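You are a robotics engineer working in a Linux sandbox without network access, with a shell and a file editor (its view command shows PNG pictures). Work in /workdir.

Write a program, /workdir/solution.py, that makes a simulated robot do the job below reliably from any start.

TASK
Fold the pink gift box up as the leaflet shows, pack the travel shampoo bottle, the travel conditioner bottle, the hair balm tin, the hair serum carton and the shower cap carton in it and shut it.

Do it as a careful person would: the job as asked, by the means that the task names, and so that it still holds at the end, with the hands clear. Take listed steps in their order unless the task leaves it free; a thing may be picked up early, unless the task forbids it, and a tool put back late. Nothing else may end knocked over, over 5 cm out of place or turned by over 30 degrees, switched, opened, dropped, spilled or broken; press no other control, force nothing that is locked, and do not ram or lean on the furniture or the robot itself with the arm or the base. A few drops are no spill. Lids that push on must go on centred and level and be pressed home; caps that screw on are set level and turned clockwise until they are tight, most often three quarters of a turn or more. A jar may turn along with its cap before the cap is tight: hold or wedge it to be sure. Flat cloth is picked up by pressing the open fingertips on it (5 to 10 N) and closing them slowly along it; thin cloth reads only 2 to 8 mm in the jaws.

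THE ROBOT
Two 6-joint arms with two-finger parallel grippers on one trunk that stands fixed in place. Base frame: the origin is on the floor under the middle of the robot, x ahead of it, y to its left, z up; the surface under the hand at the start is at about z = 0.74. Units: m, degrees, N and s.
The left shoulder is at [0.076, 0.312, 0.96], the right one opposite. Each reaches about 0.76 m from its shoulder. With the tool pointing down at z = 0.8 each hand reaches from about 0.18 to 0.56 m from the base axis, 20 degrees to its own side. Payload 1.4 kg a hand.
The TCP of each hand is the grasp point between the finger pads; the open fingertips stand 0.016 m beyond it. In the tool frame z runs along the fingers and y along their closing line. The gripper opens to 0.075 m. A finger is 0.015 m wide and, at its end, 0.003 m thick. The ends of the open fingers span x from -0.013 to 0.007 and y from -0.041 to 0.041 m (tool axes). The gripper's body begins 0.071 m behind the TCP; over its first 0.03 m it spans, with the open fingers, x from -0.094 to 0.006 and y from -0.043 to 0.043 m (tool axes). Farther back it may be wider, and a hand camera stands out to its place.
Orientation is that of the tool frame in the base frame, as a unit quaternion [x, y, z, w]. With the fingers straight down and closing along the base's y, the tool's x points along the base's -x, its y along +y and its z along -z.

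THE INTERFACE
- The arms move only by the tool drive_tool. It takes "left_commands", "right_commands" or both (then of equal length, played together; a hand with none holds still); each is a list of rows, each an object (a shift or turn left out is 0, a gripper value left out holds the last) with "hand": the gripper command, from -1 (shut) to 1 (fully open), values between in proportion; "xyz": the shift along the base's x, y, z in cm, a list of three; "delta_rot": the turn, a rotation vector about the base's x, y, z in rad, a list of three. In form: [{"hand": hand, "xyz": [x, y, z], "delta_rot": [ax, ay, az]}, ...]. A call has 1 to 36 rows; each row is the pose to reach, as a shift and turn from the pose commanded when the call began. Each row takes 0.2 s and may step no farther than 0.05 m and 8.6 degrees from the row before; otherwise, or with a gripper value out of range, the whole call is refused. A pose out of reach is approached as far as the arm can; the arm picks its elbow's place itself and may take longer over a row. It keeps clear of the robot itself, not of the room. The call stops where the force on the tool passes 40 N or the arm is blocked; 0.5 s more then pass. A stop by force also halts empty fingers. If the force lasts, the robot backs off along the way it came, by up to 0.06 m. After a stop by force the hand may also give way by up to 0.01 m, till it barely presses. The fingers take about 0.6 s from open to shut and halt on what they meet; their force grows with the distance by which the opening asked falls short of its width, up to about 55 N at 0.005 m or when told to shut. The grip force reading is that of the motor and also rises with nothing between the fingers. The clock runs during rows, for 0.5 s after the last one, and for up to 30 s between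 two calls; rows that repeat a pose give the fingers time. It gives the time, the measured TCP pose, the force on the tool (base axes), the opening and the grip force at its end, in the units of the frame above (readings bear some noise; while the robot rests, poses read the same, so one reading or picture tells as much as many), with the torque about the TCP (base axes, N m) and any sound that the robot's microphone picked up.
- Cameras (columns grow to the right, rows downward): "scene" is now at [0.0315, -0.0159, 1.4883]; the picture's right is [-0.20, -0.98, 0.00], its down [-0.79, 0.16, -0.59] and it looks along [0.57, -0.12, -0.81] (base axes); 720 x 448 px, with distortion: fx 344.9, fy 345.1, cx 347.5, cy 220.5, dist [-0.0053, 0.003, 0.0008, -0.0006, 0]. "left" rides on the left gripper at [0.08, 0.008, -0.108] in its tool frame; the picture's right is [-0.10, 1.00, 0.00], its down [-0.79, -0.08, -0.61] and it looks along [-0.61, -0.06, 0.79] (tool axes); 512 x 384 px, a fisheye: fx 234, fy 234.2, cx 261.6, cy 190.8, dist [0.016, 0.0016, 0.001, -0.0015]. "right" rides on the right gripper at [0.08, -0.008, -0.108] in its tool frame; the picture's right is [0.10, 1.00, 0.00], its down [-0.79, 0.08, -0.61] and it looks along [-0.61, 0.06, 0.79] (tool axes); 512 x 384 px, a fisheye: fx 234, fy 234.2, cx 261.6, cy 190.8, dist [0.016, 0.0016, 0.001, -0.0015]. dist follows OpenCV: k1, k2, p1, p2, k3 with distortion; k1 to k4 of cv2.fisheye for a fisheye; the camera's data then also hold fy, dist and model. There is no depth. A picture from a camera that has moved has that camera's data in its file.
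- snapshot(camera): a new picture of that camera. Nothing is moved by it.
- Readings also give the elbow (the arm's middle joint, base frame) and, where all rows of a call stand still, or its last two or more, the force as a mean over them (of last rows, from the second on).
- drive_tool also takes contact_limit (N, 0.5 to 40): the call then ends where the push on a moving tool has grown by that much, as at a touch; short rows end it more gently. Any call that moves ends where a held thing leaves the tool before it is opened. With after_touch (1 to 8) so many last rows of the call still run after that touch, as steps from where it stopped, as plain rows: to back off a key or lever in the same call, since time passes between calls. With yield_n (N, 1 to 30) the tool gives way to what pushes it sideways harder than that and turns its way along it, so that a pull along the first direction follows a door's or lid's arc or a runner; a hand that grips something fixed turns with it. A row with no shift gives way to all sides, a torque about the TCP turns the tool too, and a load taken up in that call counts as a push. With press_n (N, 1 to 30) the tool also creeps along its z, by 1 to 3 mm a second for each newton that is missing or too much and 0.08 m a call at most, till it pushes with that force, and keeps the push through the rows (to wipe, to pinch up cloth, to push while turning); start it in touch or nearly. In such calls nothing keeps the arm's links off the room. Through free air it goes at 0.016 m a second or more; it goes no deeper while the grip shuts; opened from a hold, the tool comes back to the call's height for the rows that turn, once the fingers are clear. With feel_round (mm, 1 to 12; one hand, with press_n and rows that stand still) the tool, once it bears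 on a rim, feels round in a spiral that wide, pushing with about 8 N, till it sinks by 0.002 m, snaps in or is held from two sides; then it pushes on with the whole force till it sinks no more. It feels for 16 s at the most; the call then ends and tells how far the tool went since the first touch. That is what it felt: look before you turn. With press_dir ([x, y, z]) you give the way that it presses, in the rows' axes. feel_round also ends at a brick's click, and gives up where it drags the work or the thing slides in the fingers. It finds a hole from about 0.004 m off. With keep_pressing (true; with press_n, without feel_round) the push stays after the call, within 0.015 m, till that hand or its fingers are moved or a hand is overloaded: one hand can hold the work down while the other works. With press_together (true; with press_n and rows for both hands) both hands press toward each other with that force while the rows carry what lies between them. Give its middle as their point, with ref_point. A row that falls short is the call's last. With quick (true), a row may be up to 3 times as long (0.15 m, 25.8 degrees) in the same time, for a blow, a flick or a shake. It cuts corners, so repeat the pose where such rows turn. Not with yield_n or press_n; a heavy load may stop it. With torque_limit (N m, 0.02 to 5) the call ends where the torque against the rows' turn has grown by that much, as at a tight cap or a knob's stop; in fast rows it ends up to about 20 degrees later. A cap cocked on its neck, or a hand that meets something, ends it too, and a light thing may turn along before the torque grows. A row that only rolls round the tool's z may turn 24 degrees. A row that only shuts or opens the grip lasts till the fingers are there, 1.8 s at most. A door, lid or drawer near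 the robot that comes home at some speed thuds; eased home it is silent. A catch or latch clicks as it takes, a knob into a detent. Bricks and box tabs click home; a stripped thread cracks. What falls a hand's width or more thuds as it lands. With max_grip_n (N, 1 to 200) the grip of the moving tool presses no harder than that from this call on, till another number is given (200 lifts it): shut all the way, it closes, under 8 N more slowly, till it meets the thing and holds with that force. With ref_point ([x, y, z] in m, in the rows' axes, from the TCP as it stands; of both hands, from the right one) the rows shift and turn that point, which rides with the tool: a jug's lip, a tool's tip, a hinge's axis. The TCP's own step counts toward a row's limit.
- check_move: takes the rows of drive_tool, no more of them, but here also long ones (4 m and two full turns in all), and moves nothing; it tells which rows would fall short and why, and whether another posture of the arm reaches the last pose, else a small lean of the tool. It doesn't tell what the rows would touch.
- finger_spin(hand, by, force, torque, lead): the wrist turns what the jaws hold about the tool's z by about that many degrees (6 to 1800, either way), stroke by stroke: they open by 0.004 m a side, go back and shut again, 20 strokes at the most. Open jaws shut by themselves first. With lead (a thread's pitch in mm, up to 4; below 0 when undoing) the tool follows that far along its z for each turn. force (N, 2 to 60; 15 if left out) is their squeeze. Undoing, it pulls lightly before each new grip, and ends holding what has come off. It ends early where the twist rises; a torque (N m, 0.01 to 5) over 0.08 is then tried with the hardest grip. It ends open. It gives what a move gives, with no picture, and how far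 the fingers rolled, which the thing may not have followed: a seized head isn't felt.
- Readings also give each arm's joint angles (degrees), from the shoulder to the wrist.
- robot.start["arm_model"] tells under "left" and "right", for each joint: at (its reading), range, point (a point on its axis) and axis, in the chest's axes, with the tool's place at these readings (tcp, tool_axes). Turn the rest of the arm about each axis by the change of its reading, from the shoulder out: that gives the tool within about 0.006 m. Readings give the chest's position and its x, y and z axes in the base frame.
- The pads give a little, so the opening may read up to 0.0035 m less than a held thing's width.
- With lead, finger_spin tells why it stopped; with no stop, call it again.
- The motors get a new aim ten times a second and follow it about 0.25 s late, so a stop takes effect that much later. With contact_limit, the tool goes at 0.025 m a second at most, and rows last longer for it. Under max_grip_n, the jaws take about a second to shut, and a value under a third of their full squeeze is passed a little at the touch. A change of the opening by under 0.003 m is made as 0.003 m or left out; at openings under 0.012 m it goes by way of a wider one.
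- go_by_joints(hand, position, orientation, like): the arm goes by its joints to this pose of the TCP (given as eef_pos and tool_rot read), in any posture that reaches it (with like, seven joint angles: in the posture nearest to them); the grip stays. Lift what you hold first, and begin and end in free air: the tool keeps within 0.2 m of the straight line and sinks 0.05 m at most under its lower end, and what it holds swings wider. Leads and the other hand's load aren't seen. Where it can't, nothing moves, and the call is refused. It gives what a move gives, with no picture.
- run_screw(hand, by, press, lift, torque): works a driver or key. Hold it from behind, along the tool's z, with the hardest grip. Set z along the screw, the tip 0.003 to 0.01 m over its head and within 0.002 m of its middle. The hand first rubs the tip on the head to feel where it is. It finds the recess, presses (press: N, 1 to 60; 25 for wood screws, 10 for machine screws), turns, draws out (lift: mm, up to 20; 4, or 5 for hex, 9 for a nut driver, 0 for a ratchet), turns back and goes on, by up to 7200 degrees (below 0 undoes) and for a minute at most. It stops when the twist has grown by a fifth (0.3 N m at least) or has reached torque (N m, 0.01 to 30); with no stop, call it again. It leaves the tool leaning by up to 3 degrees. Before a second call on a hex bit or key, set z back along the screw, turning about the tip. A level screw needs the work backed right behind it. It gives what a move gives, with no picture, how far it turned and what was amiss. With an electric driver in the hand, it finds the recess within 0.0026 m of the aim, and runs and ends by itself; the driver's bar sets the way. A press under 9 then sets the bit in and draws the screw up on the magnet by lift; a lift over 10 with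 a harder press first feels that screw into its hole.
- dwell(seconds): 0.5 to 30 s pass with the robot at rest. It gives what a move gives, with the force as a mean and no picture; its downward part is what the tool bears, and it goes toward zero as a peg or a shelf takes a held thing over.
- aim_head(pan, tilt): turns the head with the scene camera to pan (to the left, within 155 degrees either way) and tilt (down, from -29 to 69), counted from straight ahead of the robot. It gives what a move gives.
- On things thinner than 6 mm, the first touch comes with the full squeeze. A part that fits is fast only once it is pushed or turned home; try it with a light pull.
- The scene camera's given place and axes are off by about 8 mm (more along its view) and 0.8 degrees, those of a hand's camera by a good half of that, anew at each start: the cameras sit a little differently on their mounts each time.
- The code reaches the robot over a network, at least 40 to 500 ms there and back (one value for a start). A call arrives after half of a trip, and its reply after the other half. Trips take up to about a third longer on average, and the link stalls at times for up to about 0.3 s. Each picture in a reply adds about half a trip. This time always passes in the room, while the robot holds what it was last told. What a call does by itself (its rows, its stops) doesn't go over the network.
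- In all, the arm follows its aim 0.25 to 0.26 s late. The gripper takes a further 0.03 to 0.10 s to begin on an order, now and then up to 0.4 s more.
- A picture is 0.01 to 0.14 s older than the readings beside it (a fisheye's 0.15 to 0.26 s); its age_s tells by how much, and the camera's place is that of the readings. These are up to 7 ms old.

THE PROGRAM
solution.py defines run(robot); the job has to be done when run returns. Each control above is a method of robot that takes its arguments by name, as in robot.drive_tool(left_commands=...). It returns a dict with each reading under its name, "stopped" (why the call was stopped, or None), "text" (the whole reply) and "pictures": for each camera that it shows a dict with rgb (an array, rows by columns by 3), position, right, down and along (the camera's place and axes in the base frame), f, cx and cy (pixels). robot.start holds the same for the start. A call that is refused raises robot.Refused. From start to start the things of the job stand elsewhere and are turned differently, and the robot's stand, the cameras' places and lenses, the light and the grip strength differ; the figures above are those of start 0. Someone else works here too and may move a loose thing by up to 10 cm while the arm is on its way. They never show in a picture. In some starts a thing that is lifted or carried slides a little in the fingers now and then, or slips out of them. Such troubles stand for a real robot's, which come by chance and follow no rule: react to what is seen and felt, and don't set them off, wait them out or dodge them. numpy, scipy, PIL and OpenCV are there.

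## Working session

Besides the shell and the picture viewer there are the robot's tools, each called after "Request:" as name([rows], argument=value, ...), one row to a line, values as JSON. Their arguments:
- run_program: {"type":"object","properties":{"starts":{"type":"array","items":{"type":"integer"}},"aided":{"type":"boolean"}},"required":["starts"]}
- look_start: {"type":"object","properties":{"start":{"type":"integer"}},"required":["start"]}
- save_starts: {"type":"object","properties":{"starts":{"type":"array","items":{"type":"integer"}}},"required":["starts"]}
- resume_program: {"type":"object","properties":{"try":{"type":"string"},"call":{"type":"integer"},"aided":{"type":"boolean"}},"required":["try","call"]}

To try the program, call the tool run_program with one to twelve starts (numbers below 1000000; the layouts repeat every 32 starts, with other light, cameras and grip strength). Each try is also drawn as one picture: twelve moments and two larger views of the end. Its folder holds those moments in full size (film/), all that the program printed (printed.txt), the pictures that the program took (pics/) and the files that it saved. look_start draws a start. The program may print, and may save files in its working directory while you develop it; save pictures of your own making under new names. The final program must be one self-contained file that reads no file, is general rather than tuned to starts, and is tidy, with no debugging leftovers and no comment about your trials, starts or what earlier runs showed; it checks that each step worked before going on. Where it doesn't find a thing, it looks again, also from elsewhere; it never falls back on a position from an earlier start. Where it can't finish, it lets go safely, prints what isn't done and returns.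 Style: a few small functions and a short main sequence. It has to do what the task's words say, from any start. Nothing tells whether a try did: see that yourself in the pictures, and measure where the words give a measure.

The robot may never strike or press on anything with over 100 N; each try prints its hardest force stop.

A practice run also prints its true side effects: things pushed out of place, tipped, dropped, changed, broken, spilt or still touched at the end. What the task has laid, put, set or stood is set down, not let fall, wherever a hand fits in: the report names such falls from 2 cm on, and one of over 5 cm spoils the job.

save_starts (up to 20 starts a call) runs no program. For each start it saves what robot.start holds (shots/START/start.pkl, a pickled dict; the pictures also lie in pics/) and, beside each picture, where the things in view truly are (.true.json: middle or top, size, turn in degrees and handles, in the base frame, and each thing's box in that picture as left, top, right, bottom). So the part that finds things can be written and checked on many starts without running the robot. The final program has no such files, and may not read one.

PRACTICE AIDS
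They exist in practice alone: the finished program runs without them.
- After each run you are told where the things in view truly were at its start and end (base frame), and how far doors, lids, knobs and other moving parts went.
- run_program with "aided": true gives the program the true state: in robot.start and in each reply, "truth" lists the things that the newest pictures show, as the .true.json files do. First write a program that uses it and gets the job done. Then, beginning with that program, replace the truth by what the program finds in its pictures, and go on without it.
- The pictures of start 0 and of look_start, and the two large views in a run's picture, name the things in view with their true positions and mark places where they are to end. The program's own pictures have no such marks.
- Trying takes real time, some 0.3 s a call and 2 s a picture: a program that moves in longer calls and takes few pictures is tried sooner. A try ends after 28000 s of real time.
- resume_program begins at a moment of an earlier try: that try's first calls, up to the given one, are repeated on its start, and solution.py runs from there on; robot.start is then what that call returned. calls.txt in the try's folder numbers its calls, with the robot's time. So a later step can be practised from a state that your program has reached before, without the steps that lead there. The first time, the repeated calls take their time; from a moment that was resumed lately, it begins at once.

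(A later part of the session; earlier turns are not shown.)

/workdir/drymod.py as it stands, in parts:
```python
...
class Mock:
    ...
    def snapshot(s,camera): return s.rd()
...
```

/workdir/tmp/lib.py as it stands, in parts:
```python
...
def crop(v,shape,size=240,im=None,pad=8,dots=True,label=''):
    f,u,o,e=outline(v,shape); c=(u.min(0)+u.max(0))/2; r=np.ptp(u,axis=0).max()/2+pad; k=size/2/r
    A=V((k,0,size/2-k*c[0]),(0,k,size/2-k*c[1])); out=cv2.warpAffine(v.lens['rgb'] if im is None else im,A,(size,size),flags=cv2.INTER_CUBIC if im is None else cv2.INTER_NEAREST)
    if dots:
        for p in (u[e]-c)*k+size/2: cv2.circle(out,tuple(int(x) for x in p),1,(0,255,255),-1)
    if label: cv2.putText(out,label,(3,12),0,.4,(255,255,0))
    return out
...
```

View /workdir/runs/086_start99/film.png

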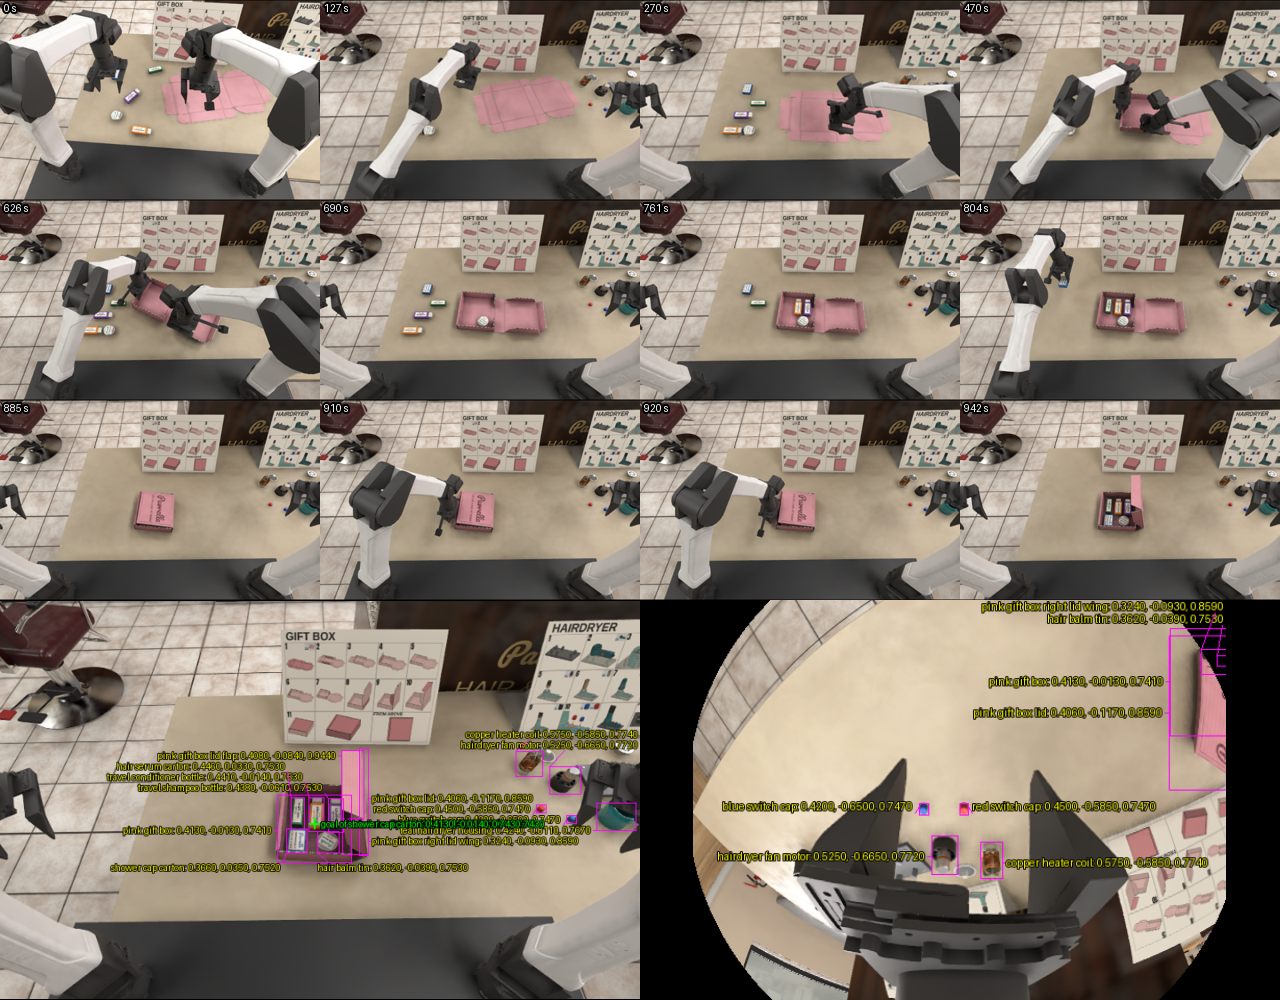

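```bash
cd /workdir; ls runs/086_start99/pics | grep png | tail -22; cat src/e_hold.py; cat src/h_main.py
```

```text
401_scene.png
407_scene.png
408_scene.png
410_left.png
412_left.png
416_scene.png
422_scene.png
423_scene.png
425_scene.png
429_scene.png
445_scene.png
464_scene.png
465_scene.png
467_scene.png
469_scene.png
473_scene.png
478_scene.png
482_scene.png
487_scene.png
491_scene.png
496_scene.png
500_scene.png


# ---------------------------------------------------------------- finding, holding and moving the box

FLAT_PLACE = V(.393, -.115, -4)                 # where both hands reach all round the blank
LID_PLACE = V(.475, -.01, -28)                  # where the right hand can roll both wings
PACKING_PLACE = V(.395, -.015, -6)              # where the left hand reaches all of the box's floor

Grip = namedtuple('Grip', 'hand tip axes thickness press')
GRIPS = {'far side': Grip('right', V(SIDE_X, -.055, .004), down(90, 0, -15), .003, 18),
         'near side': Grip('right', V(-SIDE_X, -.06, .004), down(270, 0, -20), .003, 18),
         'front': Grip('left', V(-.035, EAR_Y, .026), down(180, -12), .009, 12)}


def near(pose, other, within=.012):
    return norm(pose[:2] - other[:2]) < within and abs(pose[2] - other[2]) < 300 * within


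def locate(rig, *names):
    """Measure where the box stands and how far the named panels are folded. True if it had not moved much."""
    before = rig.box
    rig.box, angles = measure_box(rig.view(), rig.box, rig.folds, names)
    rig.folds.update(angles)
    return near(rig.box, before, .02)


def recognise(rig, *states):
    """Take the one of these sets of folds that suits the picture best, and give its number."""
    view, states = rig.view(), [{**rig.folds, **state} for state in states]
    poses = [measure_box(view, rig.box, state, ())[0] for state in states]
    best = np.argmax([view.match(box_shape(*guess)) for guess in zip(poses, states)])
    rig.box, rig.folds = poses[best], states[best]
    return best


def slide_blank(rig):
    """Slide the flat blank under the fingertips toward where it is folded."""
    spots = {'left': V(-.02, .13, 2 * HALF), 'right': V(0, -.2, 2 * HALF)}
    start, goal = rig.box, FLAT_PLACE
    origin, Q = placed(start)
    if distance(origin + Q @ spots['left']) > .6:
        nearest = min(points[:, 0].min() for points, _ in box_shape(start, {}))
        spots, goal = {'right': V(-.03, -.05, 2 * HALF)}, V(max(goal[0], start[0] + .23 - nearest), goal[1], start[2])
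    frames = [placed(start + t * (goal - start)) for t in np.linspace(0, 1.15, 5)]
    paths = {}
    for hand, spot in spots.items():
        tips = [origin + Q @ spot - TABLE * Z for origin, Q in frames]
        pull = 4.4 * (tips[-1] - tips[0]) / (norm(tips[-1] - tips[0]) + .002) - 8 * Z
        axes = [rig.leaning(hand, tip + .04 * Z, down(180 - 70 * SIDE[hand], 0, 12 * SIDE[hand])) for tip in tips]
        paths[hand] = [at(tip, R, 0, pull) for tip, R in zip(tips, axes)]
        rig.travel(hand, shifted(paths[hand][0], .03 * Z, force=NONE), WORLD, clear=.06)
    if locate(rig):
        rig.move(WORLD, step=.01, **{hand: [shifted(way[0], .006 * Z, force=NONE), way[0]._replace(force=-8 * Z), *way]
                                     for hand, way in paths.items()})
        rig.move(WORLD, step=.005, **{hand: [shifted(way[-1], (way[-1].tip - rig.pose(hand, WORLD)[0]) * (1, 1, 0))]
                                      for hand, way in paths.items()})
        ends = {hand: rig.pose(hand, WORLD)[0] for hand in paths}
        rig.move(WORLD, step=.015, **{hand: [at(end, force=-4 * Z), at(end + .03 * Z)] for hand, end in ends.items()})
        rig.box = goal
        locate(rig)


def lay_out(rig, within=.012):
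    for tries in range(6):
        if near(rig.box, FLAT_PLACE, within + .001 * tries):
            return True
        slide_blank(rig)
    return False


def holding(rig, force=NONE, pitch=0, up=0):
    """The waypoint of the hand that holds the box, with the box pitched about the crease that it rests on."""
    origin, Q = placed(rig.box)
    _, tip, axes = rig.held
    pivot = Y * (BACK_Y if pitch > 0 else FRONT_Y + HALF)
    return at(pivot + Rx(pitch) @ (Q.T @ (tip - origin) + up * Z - pivot), Rx(pitch) @ Q.T @ axes, None, force)


def release(rig):
    """Let go of the box, if it is held."""
    if rig.held:
        hand, loose = GRIPS[rig.held[0]].hand, holding(rig)
        rig.move(**{hand: [loose]})
        rig.set_grip(hand, .035)
        rig.move(**{hand: [shifted(loose, .075 * Z)]})
        rig.held = None


def pinches(rig, wall):
    return abs(rig.opening(GRIPS[wall].hand) - GRIPS[wall].thickness) < .6 * GRIPS[wall].thickness + .0005


def take(rig, wall, place):
    """Hold the box down by a wall, at this place."""
    hand, tip, axes, _, press = GRIPS[wall]
    for _ in range(5):
        if rig.held and rig.held[0] == wall and pinches(rig, wall):
            if near(rig.box, place):
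                return
            carry(rig, place)
            continue
        release(rig)
        rig.travel(hand, at(tip + .07 * Z, axes, .038), clear=.08)
        if locate(rig):
            rig.move(step=.03, **{hand: [at(tip + up * Z, axes) for up in (.07, .008, .002)] + [at(tip, force=-3 * Z)]})
            rig.set_grip(hand, 0)
            rig.move(**{hand: [at(force=-press * Z)]})
            rig.held = (wall, *rig.arms[hand].aim[:2])
            locate(rig)
    raise Stuck(f'the box could not be taken by its {wall}')


def carry(rig, place):
    wall, lifted, level = rig.held[0], holding(rig, up=.004), holding(rig)
    hand = GRIPS[wall].hand
    rig.move(**{hand: [level, lifted]})
    rig.box = place
    rig.move(step=.025, swing=5, **{hand: [lifted, level, level._replace(force=-GRIPS[wall].press * Z)]})
    rig.held = (wall, *rig.arms[hand].aim[:2])
    locate(rig)


def jaw(axes, way):
    """The line along which the fingers close, pointing this way."""
    return axes[:, 1] * np.sign(axes[:, 1] @ way)


def touching(point, lever, axes, grip, force):
    """The waypoint at which a spot of a finger, this far from the fingertips' middle, pushes at a point."""
    return at(point - lever, axes, grip, force, np.cross(lever, force))


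def strayed(rig, hand, limit=.025):
    """Whether a pushing hand was stopped or has run away from its aim, as it does when it slips off."""
    return rig.stopped or norm(rig.lag(hand)) > limit


def stand_back(rig):
    """Let go of the box, and take the hands up and apart."""
    release(rig)
    low = {hand: rig.pose(hand, WORLD) for hand in SIDE if rig.pose(hand, WORLD)[0][2] < .15}
    for up, apart in ((0, 0), (.05, 0), (.05, .06)) if low else ():
        rig.move(WORLD, step=.02,
                 **{hand: [at(tip + (0, apart * SIDE[hand], up), R)] for hand, (tip, R) in low.items()})
    for hand in SIDE:
        rig.park(hand)


# ---------------------------------------------------------------- the job

def get_ready(rig):
    aim_head(rig, 0)
    survey(rig)
    for hand in SIDE:
        calibrate(rig, hand, round_about, (.002, .4))
    recentre(rig)
    return True


def fine_tune(rig):
    survey(rig)
    for hand in SIDE:
        calibrate(rig, hand, as_at_work, (.0008, .25))
    return True


def set_down(rig):
    rig.move(right=[at(V(0, -.25, .12), down(220, 0, -20))])
    take(rig, 'front', PACKING_PLACE)
    release(rig)
    rig.park('right')
    return True


STEPS = [('find the box', get_ready),
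         ('make room', make_room),
         ('lay the box out', lay_out),
         ('calibrate the arms', fine_tune),
         ('fold the far side', fold_far_side),
         ('fold the near side', fold_near_side),
         ('fold the far front ear', fold_far_front_ear),
         ('fold the near front ear', fold_near_front_ear),
         ('fold the front wall', fold_front_wall),
         ('fold the near back ear', partial(fold_back_ear, s=-1)),
         ('fold the far back ear', partial(fold_back_ear, s=1)),
         ('raise the back wall', raise_back_wall),
         ('fold the far wing', partial(roll_wing, s=1)),
         ('fold the near wing', partial(roll_wing, s=-1)),
         ('fold the flap', fold_flap),
         ('crease the far wing', partial(crease_wing, s=1)),
         ('crease the near wing', partial(crease_wing, s=-1)),
         ('set the box down', set_down),
         ('pack the items', pack),
         ('shut the lid', shut)]


def attempt(rig, name, step):
    for _ in range(5):
        if step(rig):
            return
        stand_back(rig)
        locate(rig)
    raise Stuck(f'five tries to {name} failed')


def run(robot):
    rig = Rig(robot)
    for i, (name, step) in enumerate(STEPS):
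        try:
            attempt(rig, name, step)
        except (Stuck, robot.Refused) as trouble:
            print(f'Stopped: {trouble}. Not done:', ', '.join(name for name, _ in STEPS[i:]))
            stand_back(rig)
            break
```

```bash
cd /workdir; python3 - <<'E'
from PIL import Image, ImageDraw
ids=[423,425,429,445,464,465,467,469,473,478,482,487,491,496,500]
W,H=200,190
sheet=Image.new('RGB',(W*2*4,H*2*4))
for k,i in enumerate(ids):
    im=Image.open(f'runs/086_start99/pics/{i}_scene.png').crop((240,120,240+W,120+H)).resize((W*2,H*2),Image.LANCZOS)
    ImageDraw.Draw(im).text((4,4),str(i),fill='yellow')
    sheet.paste(im,((k%4)*W*2,(k//4)*H*2))
sheet.save('tmp/a.png')
E
sed -n 375,433p runs/086_start99/calls.txt | tr '\n' ';'
```

```text
375 786.2 s snapshot;376 789.6 s snapshot;377 793.7 s drive_tool;378 793.9 s snapshot;379 797.0 s drive_tool;380 797.1 s snapshot;381 800.7 s drive_tool;382 803.0 s drive_tool;383 804.2 s drive_tool;384 804.4 s snapshot;385 808.3 s drive_tool;386 810.4 s drive_tool;387 812.2 s drive_tool;388 813.5 s drive_tool;389 817.1 s drive_tool;390 817.2 s snapshot;391 820.3 s snapshot;392 824.0 s drive_tool;393 824.2 s snapshot;394 826.6 s drive_tool;395 827.9 s drive_tool;396 829.0 s drive_tool;397 829.2 s snapshot;398 832.2 s drive_tool;399 833.5 s drive_tool;400 834.6 s drive_tool;401 836.1 s drive_tool;402 838.4 s drive_tool;403 840.1 s drive_tool;404 842.5 s drive_tool;405 843.8 s drive_tool;406 845.1 s drive_tool;407 846.2 s drive_tool;408 847.5 s drive_tool;409 848.9 s drive_tool;410 850.2 s drive_tool;411 851.5 s drive_tool;412 853.0 s drive_tool;413 853.2 s snapshot;414 856.6 s drive_tool;415 859.7 s drive_tool;416 861.1 s drive_tool;417 862.5 s drive_tool;418 863.9 s drive_tool;419 864.8 s drive_tool;420 865.8 s drive_tool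;421 866.7 s drive_tool;422 867.6 s drive_tool;423 869.1 s drive_tool;424 871.3 s drive_tool;425 873.2 s drive_tool;426 875.8 s drive_tool;427 876.7 s drive_tool;428 878.0 s drive_tool;429 879.3 s drive_tool;430 882.3 s drive_tool;431 884.8 s drive_tool;432 885.0 s snapshot;433 888.4 s snapshot;
```

View /workdir/tmp/a.png

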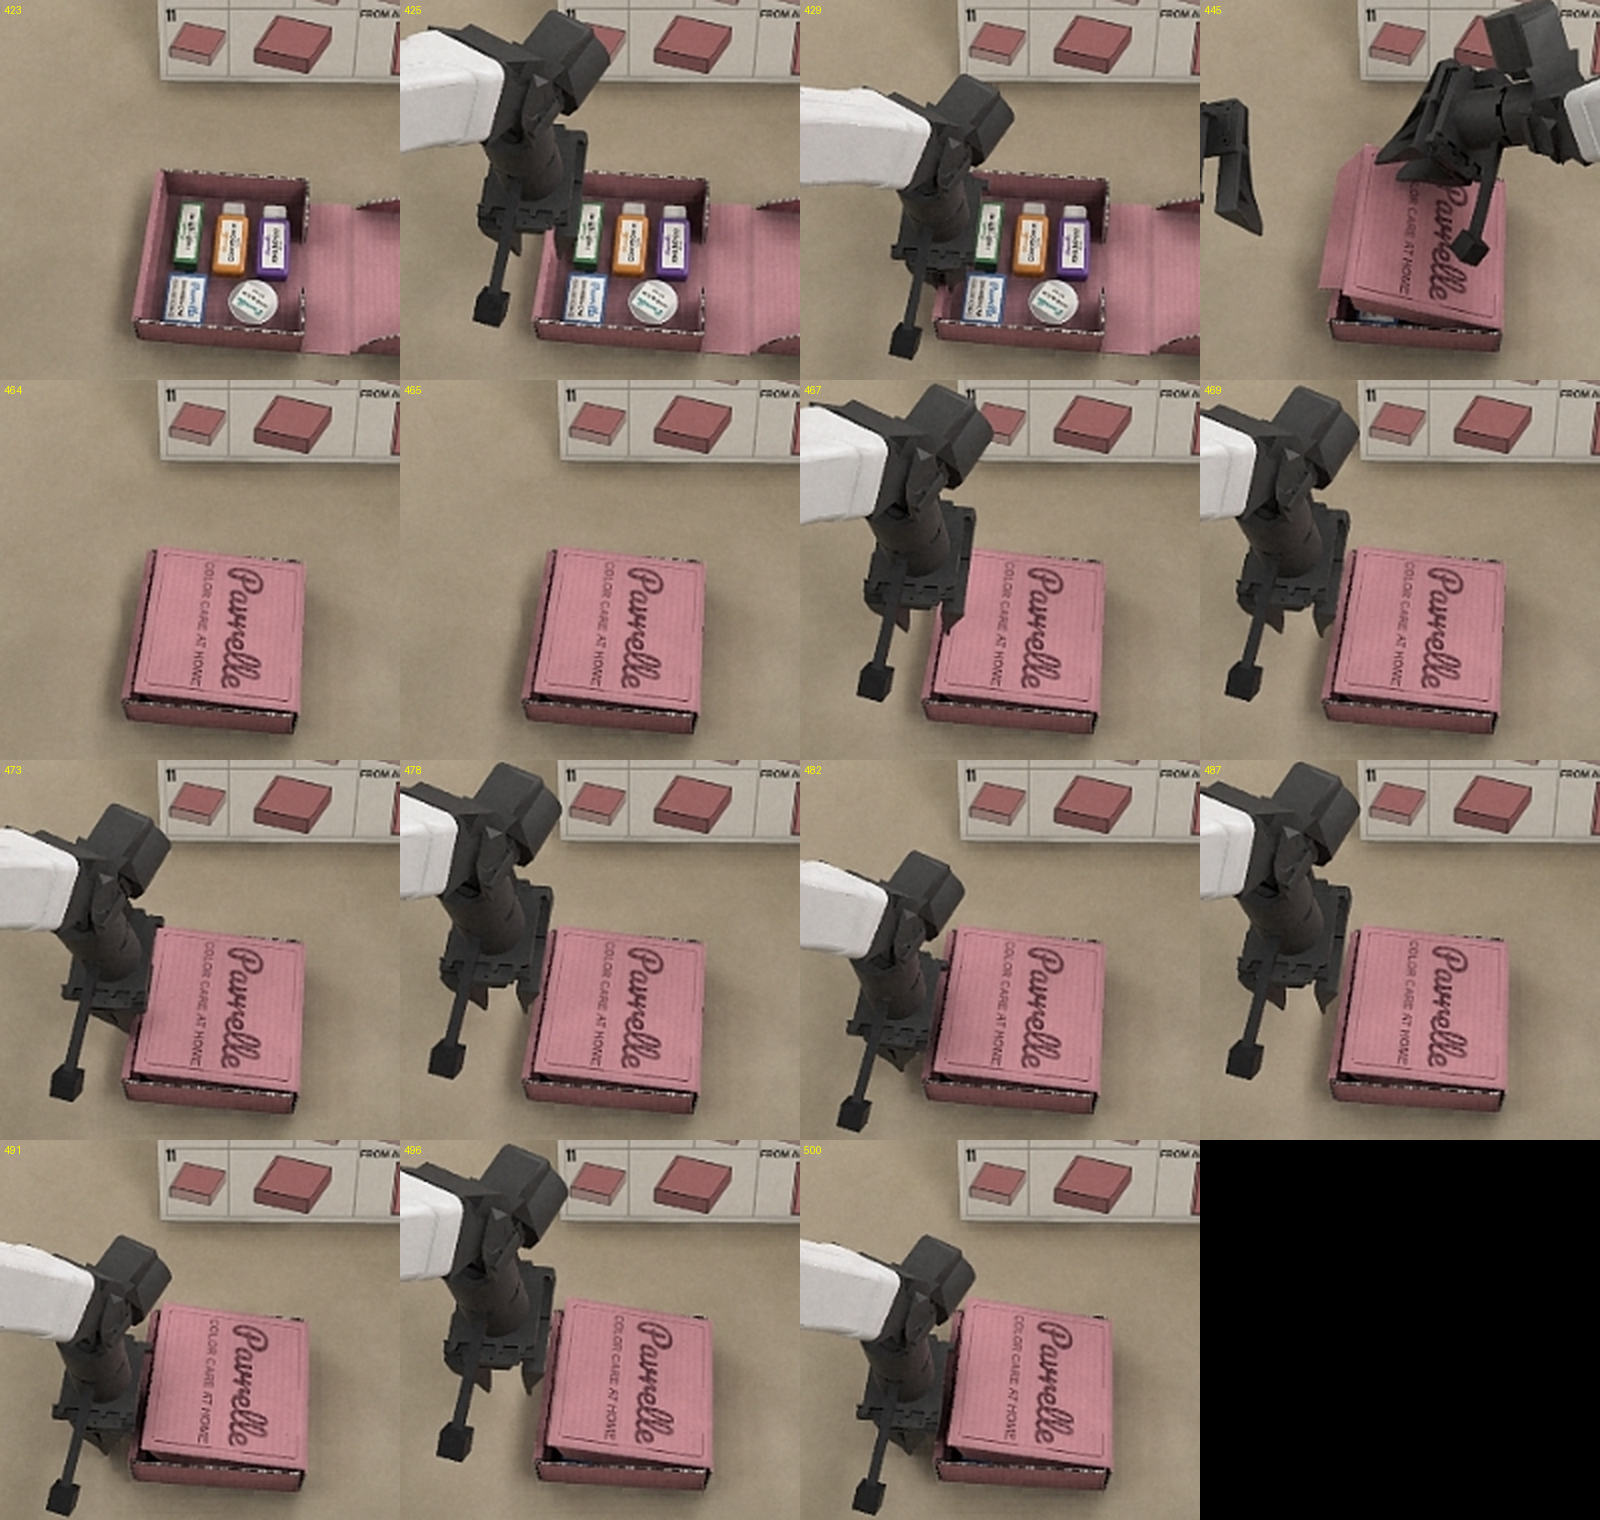

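```bash
cd /workdir; cat mk; cat dev.py; cat > solution.py <<'E'
def run(robot):
    r = robot.snapshot(camera='scene')
    print({k: v for k, v in r.items() if k not in ('pictures', 'text', 'truth')})
    for t in r.get('truth', []):
        if any(w in str(t) for w in ('gift', 'hair', 'travel', 'shower')) and 'hairdryer' not in str(t):
            print(t)
E
```

```text
#!/usr/bin/env python3
"""./mk [-f] [-r 'RUN:START:STEP[.TRY][:LAST] ...'] [-l LAST]: build solution.py from src/ (-f: final, without logging); with -r it begins at that step"""
import argparse,glob,pickle,py_compile,base64
p=argparse.ArgumentParser(); p.add_argument('-f',action='store_true'); p.add_argument('-r'); p.add_argument('-l',type=int); p.add_argument('-x'); a=p.parse_args()
src=''.join(open(f).read() for f in sorted(glob.glob('src/[a-z]_*.py'))); st={}
for spec in (a.r or '').split():
    r,s,step,*last=spec.split(':'); run=glob.glob(f'runs/{r}*_start{s}')[0]; step,_,k=step.partition('.'); found=[]
    with open(run+'/data.pkl','rb') as f:
        try:
            while 1:
                x=pickle.load(f)
                if x[0]=='state' and x[1]==int(step): found.append(x)
        except EOFError: pass
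    x=found[int(k or 0)]; t=[l for l in open(run+'/log.txt') if l.startswith(f'== {step} ') and f'call {x[2]} ' in l][0].split('robot ')[1].split('s')[0]
    st[float(t)]=(base64.b64encode(x[3]),int(step),int(last[0]) if last else a.l); print(run,'call',x[2],'time',t)
if a.x: src+=open(a.x).read()
if not a.f: src+=f'STATES={st!r}; LAST={a.l}\n'+open('dev.py').read()
open('solution.py','w').write(src); py_compile.compile('solution.py',doraise=True)


# ================================================================ practice logging
import pickle, sys, time as _time, traceback, base64
LOG=open('log.txt','w')
def log(*a): print(*a,file=LOG,flush=True)
np.set_printoptions(precision=1,suppress=True,linewidth=220)
SHORT={'right side':'RS','left side':'LS','right front ear':'RF','left front ear':'LF','right back ear':'RB','left back ear':'LB','front wall':'FW','wall top':'WT','inner wall':'IW','back wall':'BW','lid':'LID','right lid wing':'RW','left lid wing':'LW','lid flap':'FL'}
MINE={'near side':'RS','far side':'LS','near front ear':'RF','far front ear':'LF','near back ear':'RB','far back ear':'LB','front':'FW','top':'WT','inner':'IW','back':'BW','lid':'LID','near wing':'RW','far wing':'LW','flap':'FL'}
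D=dict(n=0,T={},shown={},t0=_time.time(),frames={})
def ints(v): return '['+' '.join(str(int(round(x))) for x in v)+']'
def dump(*x):
    with open('data.pkl','ab') as f: pickle.dump(x,f)
def _where():
    f=[x for x in traceback.extract_stack() if x.filename==_where.__code__.co_filename and not x.name.startswith('_') and x.name not in('run','call','play','move','<module>','<lambda>','<listcomp>')]
    return '>'.join(x.name for x in f[-2:])+f':{f[-1].lineno}' if f else ''
def _truth(rig,reply):
    out=[]; S=D['shown']
    for t in reply.get('truth',[]):
        k=t['name'].replace('pink gift box','box').replace('box ',''); D['T'][k]=t
        if k=='box':
            v=V(*(V(*t['centre'])-placed(rig.box)[0])@placed(rig.box)[1]*1000,wrap(t['yaw']-180-rig.box[2]),t['tilt'])
            if abs(v-S.get(k,99)).max()>1.4: S[k]=v; out.append('box'+ints(v))
        elif k in SHORT and 'now' in t:
            if abs(t['now']-S.get(k,0))>1.9: S[k]=t['now']; out.append(f"{SHORT[k]}{t['now']:.0f}")
        elif k in ITEMS:
            v=V(*(V(*t['centre'])-(0,0,.75))*1000,t['yaw'],t['tilt'])
            if abs(v-S.get(k,999)).max()>2.5: S[k]=v; out.append(ITEMS[k].colour+ints(v))
    t,b=D['T'].get('lid'),D['T'].get('box')
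    if t and b and t in reply.get('truth',[]):
        p=Rz(b['yaw']-180).T@(V(*t['centre'])-b['centre']); a=np.arange(-20,110,.5)
        v=a[np.hypot(BACK_Y-WALL*cos(a)-.0815*cos(a+t['now'])-p[1],WALL*sin(a)+.0815*sin(a+t['now'])-p[2]).argmin()]-b['tilt']
        if abs(v-S.get('bw',0))>1.9: S['bw']=v; out.append(f'bw{v:.0f}')
    return ' '.join(out)
_call=Rig.call
def _logged(rig,control,**a):
    D['n']+=1
    try: reply=_call(rig,control,**a)
    except rig.robot.Refused as e: log(D['n'],_where(),'REFUSED',str(e)[:150]); D['n']-=1; raise
    hands=[h for h in SIDE if h+'_commands' in a or a.get('hand')==h]; Q=placed(rig.box)[1]
    s=' '.join(f"{h[0]}{ints(rig.lag(h)*1000)}a{norm(rotvec(rig.pose(h,WORLD)[1]@rig.arms[h].aim[1].T)):.0f}F{ints(-Q.T@rig.reply[h+'_contact_force'])}o{rig.opening(h)*1000:.0f}" for h in hands)
    notes=[l[:110] for l in reply['text'].split('\n') if re.search('heard|short',l)]+(['STOP '+reply['stopped'][:80]] if reply.get('stopped') else [])
    log(D['n'],f"{rig.reply['time']:.0f}s",_where(),a.get('camera',''),s,'|',_truth(rig,reply),*notes)
    return reply
Rig.call=_logged
def _spy(name,show):
    f=globals()[name]
    def _g(*a,**k):
        r=f(*a,**k); m=show(r,*a,**k)
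        if m: log('  =',name,m)
        return r
    globals()[name]=_g
def _items(r,view,*a,**k):
    return ' '.join(ITEMS[n].colour+(ints([*(p[:2]-D['T'][n]['centre'][:2])*1000,wrap(p[2]-D['T'][n]['yaw'],180)*(ITEMS[n].colour!='white')]) if n in D['T'] else ints(p*(1000,1000,1))) for n,p in r.items()) or 'none'
_spy('find_items',_items)
def _cal(r,rig,hand,*a):
    arm=rig.arms[hand]; dump('cal',hand,arm.errors,arm.sightings); res=[]
    for q,place,axes,W in arm.sightings:
        p,R=arm.camera(q); res.append(f"{'f' if q is None else ''}{norm(p-place)*1000:.0f}/{norm(rotvec(R@axes.T)):.1f}")
    return f"{hand} {arm.errors} "+' '.join(res)
_spy('calibrate',_cal)
_spy('refit_camera',lambda r,*a:f"{ints(r.values[:3]*1000)} {r.values[3:]} n{r.count}")
if 'locate' in globals():
    def _loc(r,rig,*names,**k):
        t=D['T'].get('box')
        if not t: return f"{rig.box*(1000,1000,1)} "+' '.join(f"{MINE[n]}{rig.folds[n]:.0f}" for n in names)
        inv={v:k for k,v in SHORT.items()}; dump('loc',D['n'],rig.box,dict(rig.folds),names,D['T'],rig.scene)
        return 'err'+ints([*(rig.box[:2]-t['centre'][:2])@Rz(rig.box[2])[:2,:2]*1000,wrap(rig.box[2]+180-t['yaw'])])+' '+' '.join(f"{MINE[n]}{rig.folds[n]:.0f}/{D['T'].get(inv[MINE[n]],{}).get('now',-99):.0f}" for n in names)
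    _spy('locate',_loc)
_spy('recognise',lambda r,rig,*a:f'{r} {a[r]}')
_init=Rig.__init__
def _start(rig,robot):
    _init(rig,robot); D['rig']=rig
    STEPS[:]=STEPS[:LAST]
    if robot.start['time']>1:
        STATE,first,last=STATES[min(STATES,key=lambda t:abs(t-robot.start['time']))]; STEPS[:]=_ALL[first:last]
        s=pickle.loads(base64.b64decode(STATE)); D['n']=s.pop('n')
        for h,a in s.pop('arms').items(): rig.arms[h].__dict__.update(a)
        rig.__dict__.update(s)
    log(_truth(rig,robot.start))
Rig.__init__=_start
def _step(i,n,f):
    def _g(rig):
        s={k:v for k,v in rig.__dict__.items() if k not in('robot','reply','arms')}
        dump('state',i,D['n'],pickle.dumps({**s,'n':D['n'],'arms':{h:a.__dict__ for h,a in rig.arms.items()}}))
        log(f"== {i} {n} call {D['n']} robot {rig.reply['time']:.0f}s real {_time.time()-D['t0']:.0f}s"); r=f(rig)
        inv={v:k for k,v in SHORT.items()}; log('== ->',bool(r),' '.join(f"{k}{D['T'][inv[k]]['now']:.0f}" for k in MINE.values() if abs(D['T'].get(inv[k],{}).get('now',0))>1.5)); return r
    return _g
_ALL=[(n,_step(i,n,f)) for i,(n,f) in enumerate(STEPS)]; STEPS=list(_ALL)
_run=run
def run(robot):
    try: _run(robot)
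    except Exception as e: print(repr(e),[f.lineno for f in traceback.extract_tb(e.__traceback__)]); log('CRASH',traceback.format_exc())
    log(f"== end robot {D['rig'].reply['time']:.0f}s real {_time.time()-D['t0']:.0f}s from {_time.strftime('%X',_time.gmtime(D['t0']))}")
```

Request:
resume_program(try="086_start99", call=425, aided=true)

```text
start 99: the program ran to its end; ended at 873 s after 1 calls; force stops 0; side effects: care box back is still touched; care box lid is still touched; picture: runs/087_start99/film.png
truly, at the start (base frame, m): pink gift box middle [0.466, -0.191, 0.741], turned -169.0 degrees; travel shampoo bottle middle [0.433, 0.159, 0.75], turned -39.0 degrees; pink gift box inside top [0.467, -0.192, 0.743], turned -169.0 degrees; travel conditioner bottle middle [0.256, 0.093, 0.75], turned -95.0 degrees; hair balm tin middle [0.319, 0.217, 0.75], turned -7.0 degrees; hair serum carton middle [0.606, 0.055, 0.75], turned -70.0 degrees; shower cap carton middle [0.56, 0.261, 0.749], turned 174.0 degrees; pink gift box right front ear middle [0.331, -0.103, 0.741], turned to -0.0 degrees (shut 90.0, open 0.0); pink gift box right side middle [0.352, -0.213, 0.741], turned to 0.0 degrees (shut 90.0, open 0.0); pink gift box front wall middle [0.445, -0.082, 0.741], turned to -0.0 degrees (shut 90.0, open 0.0); pink gift box wall top middle [0.439, -0.054, 0.741], turned to -0.0 degrees (shut 90.0, open 0.0); pink gift box inner wall middle [0.434, -0.027, 0.741], turned to -0.0 degrees (shut 90.0, open 0.0); pink gift box right back ear middle [0.374, -0.322, 0.741], turned to 0.0 degrees (shut 90.0, open 0.0); pink gift box back wall middle [0.488, -0.3, 0.741], turned to -0.0 degrees (shut 90.0, open 0.0); pink gift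 box left front ear middle [0.558, -0.058, 0.741], turned to -0.0 degrees (shut 90.0, open 0.0); pink gift box left side middle [0.58, -0.168, 0.741], turned to 0.0 degrees (shut 90.0, open 0.0)
truly, at the end (base frame, m): pink gift box middle [0.41, 0.003, 0.741], turned 174.0 degrees; travel shampoo bottle middle [0.434, -0.05, 0.753], turned -5.0 degrees; pink gift box inside top [0.41, 0.001, 0.743], turned 174.0 degrees; travel conditioner bottle middle [0.439, -0.003, 0.753], turned -6.0 degrees; hair balm tin middle [0.36, -0.025, 0.753], turned 54.0 degrees; hair serum carton middle [0.446, 0.045, 0.753], turned -6.0 degrees; shower cap carton middle [0.365, 0.05, 0.752], turned 174.0 degrees; pink gift box right back ear middle [0.338, -0.074, 0.766], turned to 89.4 degrees (shut 90.0, open 0.0); pink gift box back wall middle [0.401, -0.085, 0.766], turned to 87.0 degrees (shut 90.0, open 0.0); pink gift box right front ear middle [0.357, 0.092, 0.766], turned to 89.6 degrees (shut 90.0, open 0.0); pink gift box right lid wing middle [0.327, 0.009, 0.78], turned to 99.7 degrees (shut 90.0, open 0.0); pink gift box lid flap middle [0.418, 0.077, 0.787], turned to 90.6 degrees (shut 90.0, open 0.0); pink gift box wall top middle [0.419, 0.086, 0.791], turned to 78.3 degrees (shut 90.0, open 0.0); pink gift box lid middle [0.41, -0.005, 0.799], turned to 87.2 degrees (shut 90.0, open 0.0); pink gift box right side middle [0.319, 0.012, 0.766], turned to 89.4 degrees (shut 90.0, open 0.0); pink gift box inner wall middle [0.419, 0.082, 0.768], turned to 100.7 degrees (shut 90.0, open 0.0)
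truly, parts that move: pink gift box right front ear turns from 90 (shut) to 0 (open) degrees: -0 at the start, -14.2 to 155.5 on the way, 89.6 at the end; pink gift box right side turns from 90 (shut) to 0 (open) degrees: 0 at the start, -0.1 to 141.4 on the way, 89.4 at the end; pink gift box front wall turns from 90 (shut) to 0 (open) degrees: -0 at the start, -0.1 to 90.7 on the way, 89.5 at the end; pink gift box wall top turns from 90 (shut) to 0 (open) degrees: -0 at the start, -0.3 to 96.8 on the way, 78.3 at the end; pink gift box inner wall turns from 90 (shut) to 0 (open) degrees: -0 at the start, -0 to 108.2 on the way, 100.7 at the end; pink gift box right back ear turns from 90 (shut) to 0 (open) degrees: 0 at the start, -14.2 to 165 on the way, 89.4 at the end; pink gift box back wall turns from 90 (shut) to 0 (open) degrees: -0 at the start, -0.1 to 90.5 on the way, 87 at the end; pink gift box left front ear turns from 90 (shut) to 0 (open) degrees: -0 at the start, -6.7 to 153.4 on the way, 89.6 at the end
0.743], 'size': [0.156, 0.136], 'yaw': 174.0}
{'name': 'travel conditioner bottle', 'centre': [0.439, -0.003, 0.753], 'size': [0.09, 0.036, 0.02], 'yaw': -6.0, 'tilt': 0, 'foot_top_z': [0.743, 0.763]}
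{'name': 'hair balm tin', 'centre': [0.36, -0.025, 0.753], 'size': [0.051, 0.051, 0.02], 'yaw': 54.0, 'tilt': 0, 'foot_top_z': [0.743, 0.763]}
{'name': 'hair serum carton', 'centre': [0.446, 0.045, 0.753], 'size': [0.078, 0.026, 0.021], 'yaw': -6.0, 'tilt': 0, 'foot_top_z': [0.743, 0.764]}
{'name': 'shower cap carton', 'centre': [0.365, 0.05, 0.752], 'size': [0.06, 0.042, 0.019], 'yaw': 174.0, 'tilt': 0, 'foot_top_z': [0.743, 0.762]}
{'name': 'pink gift box right back ear', 'centre': [0.338, -0.074, 0.766], 'handles': [[0.359, -0.076, 0.762]], 'moves': 'turns', 'axis': [-0.01, 0.0, 1.0], 'pivot': [0.31, -0.07, 0.767], 'now': 89.4, 'shut_open': [90.0, 0.0]}
{'name': 'pink gift box back wall', 'centre': [0.401, -0.085, 0.766], 'moves': 'turns', 'axis': [-0.99, 0.11, 0.0], 'pivot': [0.401, -0.084, 0.741], 'now': 87.0, 'shut_open': [90.0, 0.0]}
{'name': 'pink gift box right front ear', 'centre': [0.357, 0.092, 0.766], 'handles': [[0.38, 0.09, 0.762]], 'moves': 'turns', 'axis': [0.01, 0.0, -1.0], 'pivot': [0.328, 0.095, 0.767], 'now': 89.6, 'shut_open': [90.0, 0.0]}
{'name': 'pink gift box right lid wing', 'centre': [0.327, 0.009, 0.78], 'handles': [[0.33, 0.021, 0.768]], 'moves': 'turns', 'axis': [-0.1, -0.99, -0.1], 'pivot': [0.323, 0.004, 0.799], 'now': 99.6, 'shut_open': [90.0, 0.0]}
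{'name': 'pink gift box lid flap', 'centre': [0.418, 0.077, 0.787], 'handles': [[0.418, 0.078, 0.774]], 'moves': 'turns', 'axis': [-0.99, 0.11, 0.0], 'pivot': [0.418, 0.075, 0.807], 'now': 90.6, 'shut_open': [90.0, 0.0]}
{'name': 'pink gift box wall top', 'centre': [0.419, 0.086, 0.791], 'moves': 'turns', 'axis': [0.99, -0.11, 0.0], 'pivot': [0.42, 0.089, 0.79], 'now': 78.3, 'shut_open': [90.0, 0.0]}
{'name': 'pink gift box lid', 'centre': [0.409, -0.005, 0.799], 'moves': 'turns', 'axis': [-0.99, 0.11, 0.0], 'pivot': [0.401, -0.086, 0.79], 'now': 87.2, 'shut_open': [90.0, 0.0]}
{'name': 'pink gift box right side', 'centre': [0.319, 0.012, 0.766], 'moves': 'turns', 'axis': [0.11, 0.99, 0.0], 'pivot': [0.319, 0.012, 0.741], 'now': 89.4, 'shut_open': [90.0, 0.0]}
{'name': 'pink gift box inner wall', 'centre': [0.419, 0.082, 0.768], 'handles': [[0.419, 0.081, 0.752]], 'moves': 'turns', 'axis': [0.99, -0.11, 0.0], 'pivot': [0.419, 0.082, 0.792], 'now': 100.7, 'shut_open': [90.0, 0.0]}
```

```bash
cd /workdir; for d in runs/08[23]_start*; do echo -n "$d: "; awk '/^== 19/{print prev} /^== ->/{prev=$0}' $d/log.txt | head -1 | grep -o 'BW.*' | tr '\n' ' '; echo -n ' => '; grep '^== ->' $d/log.txt | tail -1 | grep -o 'BW.*'; done; grep -n "def crease_wing" -A32 src/*.py; grep -n "PLACES\|SLOTS\|Item(" src/*.py | head -20
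cat > solution.py <<'E'
def show(r):
    for t in r.get('truth', []):
        if any(w in t['name'] for w in ('wing', 'lid', 'back wall', 'travel')):
            print(t['name'], t['centre'], t.get('now'), t.get('pivot'), t.get('handles'))
    print()
def run(robot):
    for c in ('left', 'right'):
        show(robot.snapshot(camera=c))
E
```

```text
runs/082_start70: BW2 RW100 LW101 FL66  => BW88 LID94 RW100 LW100 FL86
runs/082_start71: BW3 LID3 RW99 LW99 FL65  => BW88 LID94 RW99 LW97 FL85
runs/082_start72: BW2 LID2 RW99 LW99 FL65  => BW88 LID94 RW99 LW99 FL86
runs/082_start73: BW2 LID4 RW99 LW99 FL65  => BW89 LID93 RW99 LW98 FL87
runs/082_start74: BW2 RW100 LW100 FL66  => BW88 LID94 RW100 LW100 FL86
runs/082_start75: BW2 LID4 RW99 LW99 FL65  => BW88 LID94 RW99 LW99 FL86
runs/082_start76: BW3 RW100 LW100 FL66  => BW88 LID94 RW100 LW100 FL86
runs/082_start77: BW2 RW99 LW100 FL65  => BW88 LID94 RW99 LW98 FL86
runs/082_start78: BW2 LID3 RW99 LW99 FL65  => BW88 LID94 RW99 LW98 FL86
runs/082_start79: BW2 RW99 LW99 FL65  => BW89 LID93 RW99 LW98 FL87
runs/082_start80: BW2 LID4 RW100 LW99 FL66  => BW88 LID94 RW99 LW97 FL86
runs/082_start81:  => BW88 LID95 RW98 LW98 FL85
runs/083_start82:  => BW88 LID94 RW99 LW98 FL86
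runs/083_start83: BW2 RW99 LW100 FL66  => BW88 LID94 RW99 LW100 FL85
runs/083_start84: BW3 LID4 RW99 LW99 FL65  => BW88 LID94 RW99 LW96 FL86
runs/083_start85: BW2 LID5 RW100 LW99 FL66  => BW88 LID94 RW99 LW98 FL85
runs/083_start86: BW2 RW99 LW100 FL65  => BW88 LID95 RW99 LW99 FL85
runs/083_start87:  => BW88 LID94 RW100 LW100 FL86
runs/083_start88: BW2 RW99 LW100 FL65  => BW88 LID95 RW99 LW98 FL85
runs/083_start89: BW2 LID4 RW99 LW99 FL65  => BW88 LID94 RW99 LW98 FL86
runs/083_start90: BW2 RW99 LW100 FL65  => BW88 LID94 RW99 LW100 FL86
runs/083_start91: BW2 RW100 LW100 FL66  => BW89 LID93 RW100 LW100 FL87
runs/083_start92: BW2 LID4 RW98 LW99 FL65  => BW88 LID94 RW98 LW95 FL86
runs/083_start93: BW2 RW100 LW100 FL65  => BW88 LID94 RW100 LW100 FL86
src/f_fold.py:370:def crease_wing(rig, s):
src/f_fold.py-371-    """Press a wing flat onto the lid, so that it springs back no farther than square."""
src/f_fold.py-372-    tab = partial(on_tab, (s * WING_X, -.22), -s * X, 270)
src/f_fold.py-373-    take(rig, 'front', LID_PLACE)
src/f_fold.py-374-    over, around = [tab(72, 3 * s - 8, up=up)._replace(grip=.05) for up in (.07, .002)]
src/f_fold.py-375-    rig.travel('right', over, clear=.08)
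src/f_fold.py-376-    if not locate(rig):
src/f_fold.py-377-        return False
src/f_fold.py-378-    rig.move(step=.03, right=[over, around, tab(76, 3 * s - 8, up=.002), at(), at(), tab(90, press=4, bend=.1)])
src/f_fold.py-379-    if rig.opening('right') > .001:
src/f_fold.py-380-        rig.move(step=.02, right=[tab(angle, press=5, bend=.25) for angle in (115, 128, 140)])
src/f_fold.py-381-    if rig.opening('right') < .001 or strayed(rig, 'right', .015):
src/f_fold.py-382-        rig.withdraw('right', grip=.05)
src/f_fold.py-383-        return False
src/f_fold.py-384-    rig.move(step=.01, swing=5, right=[tab(142, 48, .008, 5, 9), tab(146, 40, .014, 5.5, 10)])
src/f_fold.py-385-    more, give = 0, -.007 * s * X
src/f_fold.py-386-    for *stage, push, press in ((155, 28, .019, 5.5, 11.5), (168, 12, .022, 3.5, 13), (178, 0, .024, 1.5, 20)):
src/f_fold.py-387-        rig.move(step=.01, swing=5, hold=8 * (press > 15), right=[shifted(tab(*stage, push + more, press), give)])
src/f_fold.py-388-        outward = s * rig.lag('right')[0]
src/f_fold.py-389-        more = np.clip(more + 120 * outward, -1, 3)
src/f_fold.py-390-    flat = rig.lag('right')[2] < .006 and -.009 < outward < .016
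src/f_fold.py-391-    rig.move(step=.012, right=[tab(160, 10, .03, 2, 6), tab(135, 10, .04, 2, 2), tab(110, 5, .04, 1), tab(95, 0, .04),
src/f_fold.py-392-                               tab(90, 0, .04, up=.06)])
src/f_fold.py-393-    rig.folds[f'{NAME[s]} wing'] = 94 if flat else 76
src/f_fold.py-394-    return flat
src/a_model.py:208:    'travel shampoo bottle': Item('purple', (70, 55, 105), *BOTTLE, (.029, -.051)),
src/a_model.py:209:    'travel conditioner bottle': Item('orange', (115, 88, 58), *BOTTLE, (.029, -.004)),
src/a_model.py:210:    'hair serum carton': Item('green', (45, 70, 55), .078, .026, centred(.078, .026), [centred(.068, .019)],
src/a_model.py:212:    'shower cap carton': Item('blue', (60, 80, 115), .06, .042, centred(.06, .042), [centred(.05, .036)],
src/a_model.py:214:    'hair balm tin': Item('white', (98, 104, 116), .051, .051,
```

Request:
resume_program(try="086_start99", call=425, aided=true)

```text
start 99: the program ran to its end; ended at 874 s after 2 calls; force stops 0; side effects: care box back is still touched; care box lid is still touched; picture: runs/088_start99/film.png
truly, at the start (base frame, m): pink gift box middle [0.466, -0.191, 0.741], turned -169.0 degrees; travel shampoo bottle middle [0.433, 0.159, 0.75], turned -39.0 degrees; pink gift box inside top [0.467, -0.192, 0.743], turned -169.0 degrees; travel conditioner bottle middle [0.256, 0.093, 0.75], turned -95.0 degrees; hair balm tin middle [0.319, 0.217, 0.75], turned -7.0 degrees; hair serum carton middle [0.606, 0.055, 0.75], turned -70.0 degrees; shower cap carton middle [0.56, 0.261, 0.749], turned 174.0 degrees; pink gift box right front ear middle [0.331, -0.103, 0.741], turned to -0.0 degrees (shut 90.0, open 0.0); pink gift box right side middle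 [0.352, -0.213, 0.741], turned to 0.0 degrees (shut 90.0, open 0.0); pink gift box front wall middle [0.445, -0.082, 0.741], turned to -0.0 degrees (shut 90.0, open 0.0); pink gift box wall top middle [0.439, -0.054, 0.741], turned to -0.0 degrees (shut 90.0, open 0.0); pink gift box inner wall middle [0.434, -0.027, 0.741], turned to -0.0 degrees (shut 90.0, open 0.0); pink gift box right back ear middle [0.374, -0.322, 0.741], turned to 0.0 degrees (shut 90.0, open 0.0); pink gift box back wall middle [0.488, -0.3, 0.741], turned to -0.0 degrees (shut 90.0, open 0.0); pink gift box left front ear middle [0.558, -0.058, 0.741], turned to -0.0 degrees (shut 90.0, open 0.0); pink gift box left side middle [0.58, -0.168, 0.741], turned to 0.0 degrees (shut 90.0, open 0.0)
truly, at the end (base frame, m): pink gift box middle [0.41, 0.003, 0.741], turned 174.0 degrees; pink gift box right back ear middle [0.338, -0.074, 0.766], turned to 89.4 degrees (shut 90.0, open 0.0); pink gift box back wall middle [0.401, -0.085, 0.766], turned to 87.0 degrees (shut 90.0, open 0.0); pink gift box right lid wing middle [0.327, 0.009, 0.78], turned to 99.7 degrees (shut 90.0, open 0.0); pink gift box lid flap middle [0.418, 0.077, 0.787], turned to 90.6 degrees (shut 90.0, open 0.0); pink gift box wall top middle [0.419, 0.086, 0.791], turned to 78.3 degrees (shut 90.0, open 0.0); pink gift box lid middle [0.41, -0.005, 0.799], turned to 87.2 degrees (shut 90.0, open 0.0); pink gift box right side middle [0.319, 0.012, 0.766], turned to 89.4 degrees (shut 90.0, open 0.0); pink gift box inner wall middle [0.419, 0.082, 0.768], turned to 100.7 degrees (shut 90.0, open 0.0); pink gift box front wall middle [0.419, 0.089, 0.766], turned to 89.5 degrees (shut 90.0, open 0.0); pink gift box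 left side middle [0.502, -0.007, 0.766], turned to 88.7 degrees (shut 90.0, open 0.0); leaflet middle [0.774, -0.139, 0.873], turned -92.0 degrees
truly, parts that move: pink gift box right front ear turns from 90 (shut) to 0 (open) degrees: -0 at the start, -0 to -0 on the way, -0 at the end; pink gift box right side turns from 90 (shut) to 0 (open) degrees: 0 at the start, 0 to 89.4 on the way, 89.4 at the end; pink gift box front wall turns from 90 (shut) to 0 (open) degrees: -0 at the start, -0 to 89.5 on the way, 89.5 at the end; pink gift box wall top turns from 90 (shut) to 0 (open) degrees: -0 at the start, -0 to 78.3 on the way, 78.3 at the end; pink gift box inner wall turns from 90 (shut) to 0 (open) degrees: -0 at the start, -0 to 100.7 on the way, 100.7 at the end; pink gift box right back ear turns from 90 (shut) to 0 (open) degrees: 0 at the start, 0 to 89.4 on the way, 89.4 at the end; pink gift box back wall turns from 90 (shut) to 0 (open) degrees: -0 at the start, -0 to 87 on the way, 87 at the end; pink gift box left front ear turns from 90 (shut) to 0 (open) degrees: -0 at the start, -0 to -0 on the way, -0 at the end
pink gift box back wall [0.401, -0.085, 0.766] 87.0 [0.401, -0.084, 0.741] None
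pink gift box right lid wing [0.327, 0.009, 0.78] 99.6 [0.323, 0.004, 0.799] [[0.33, 0.021, 0.768]]
pink gift box lid flap [0.418, 0.077, 0.787] 90.6 [0.418, 0.075, 0.807] [[0.418, 0.078, 0.774]]
pink gift box lid [0.409, -0.005, 0.799] 87.2 [0.401, -0.086, 0.79] None

pink gift box back wall [0.401, -0.085, 0.766] 87.0 [0.401, -0.084, 0.741] None
pink gift box right lid wing [0.327, 0.009, 0.78] 99.7 [0.323, 0.004, 0.799] [[0.33, 0.021, 0.768]]
pink gift box lid flap [0.418, 0.077, 0.787] 90.6 [0.418, 0.075, 0.807] [[0.418, 0.078, 0.774]]
pink gift box lid [0.41, -0.005, 0.799] 87.2 [0.401, -0.086, 0.79] None
```

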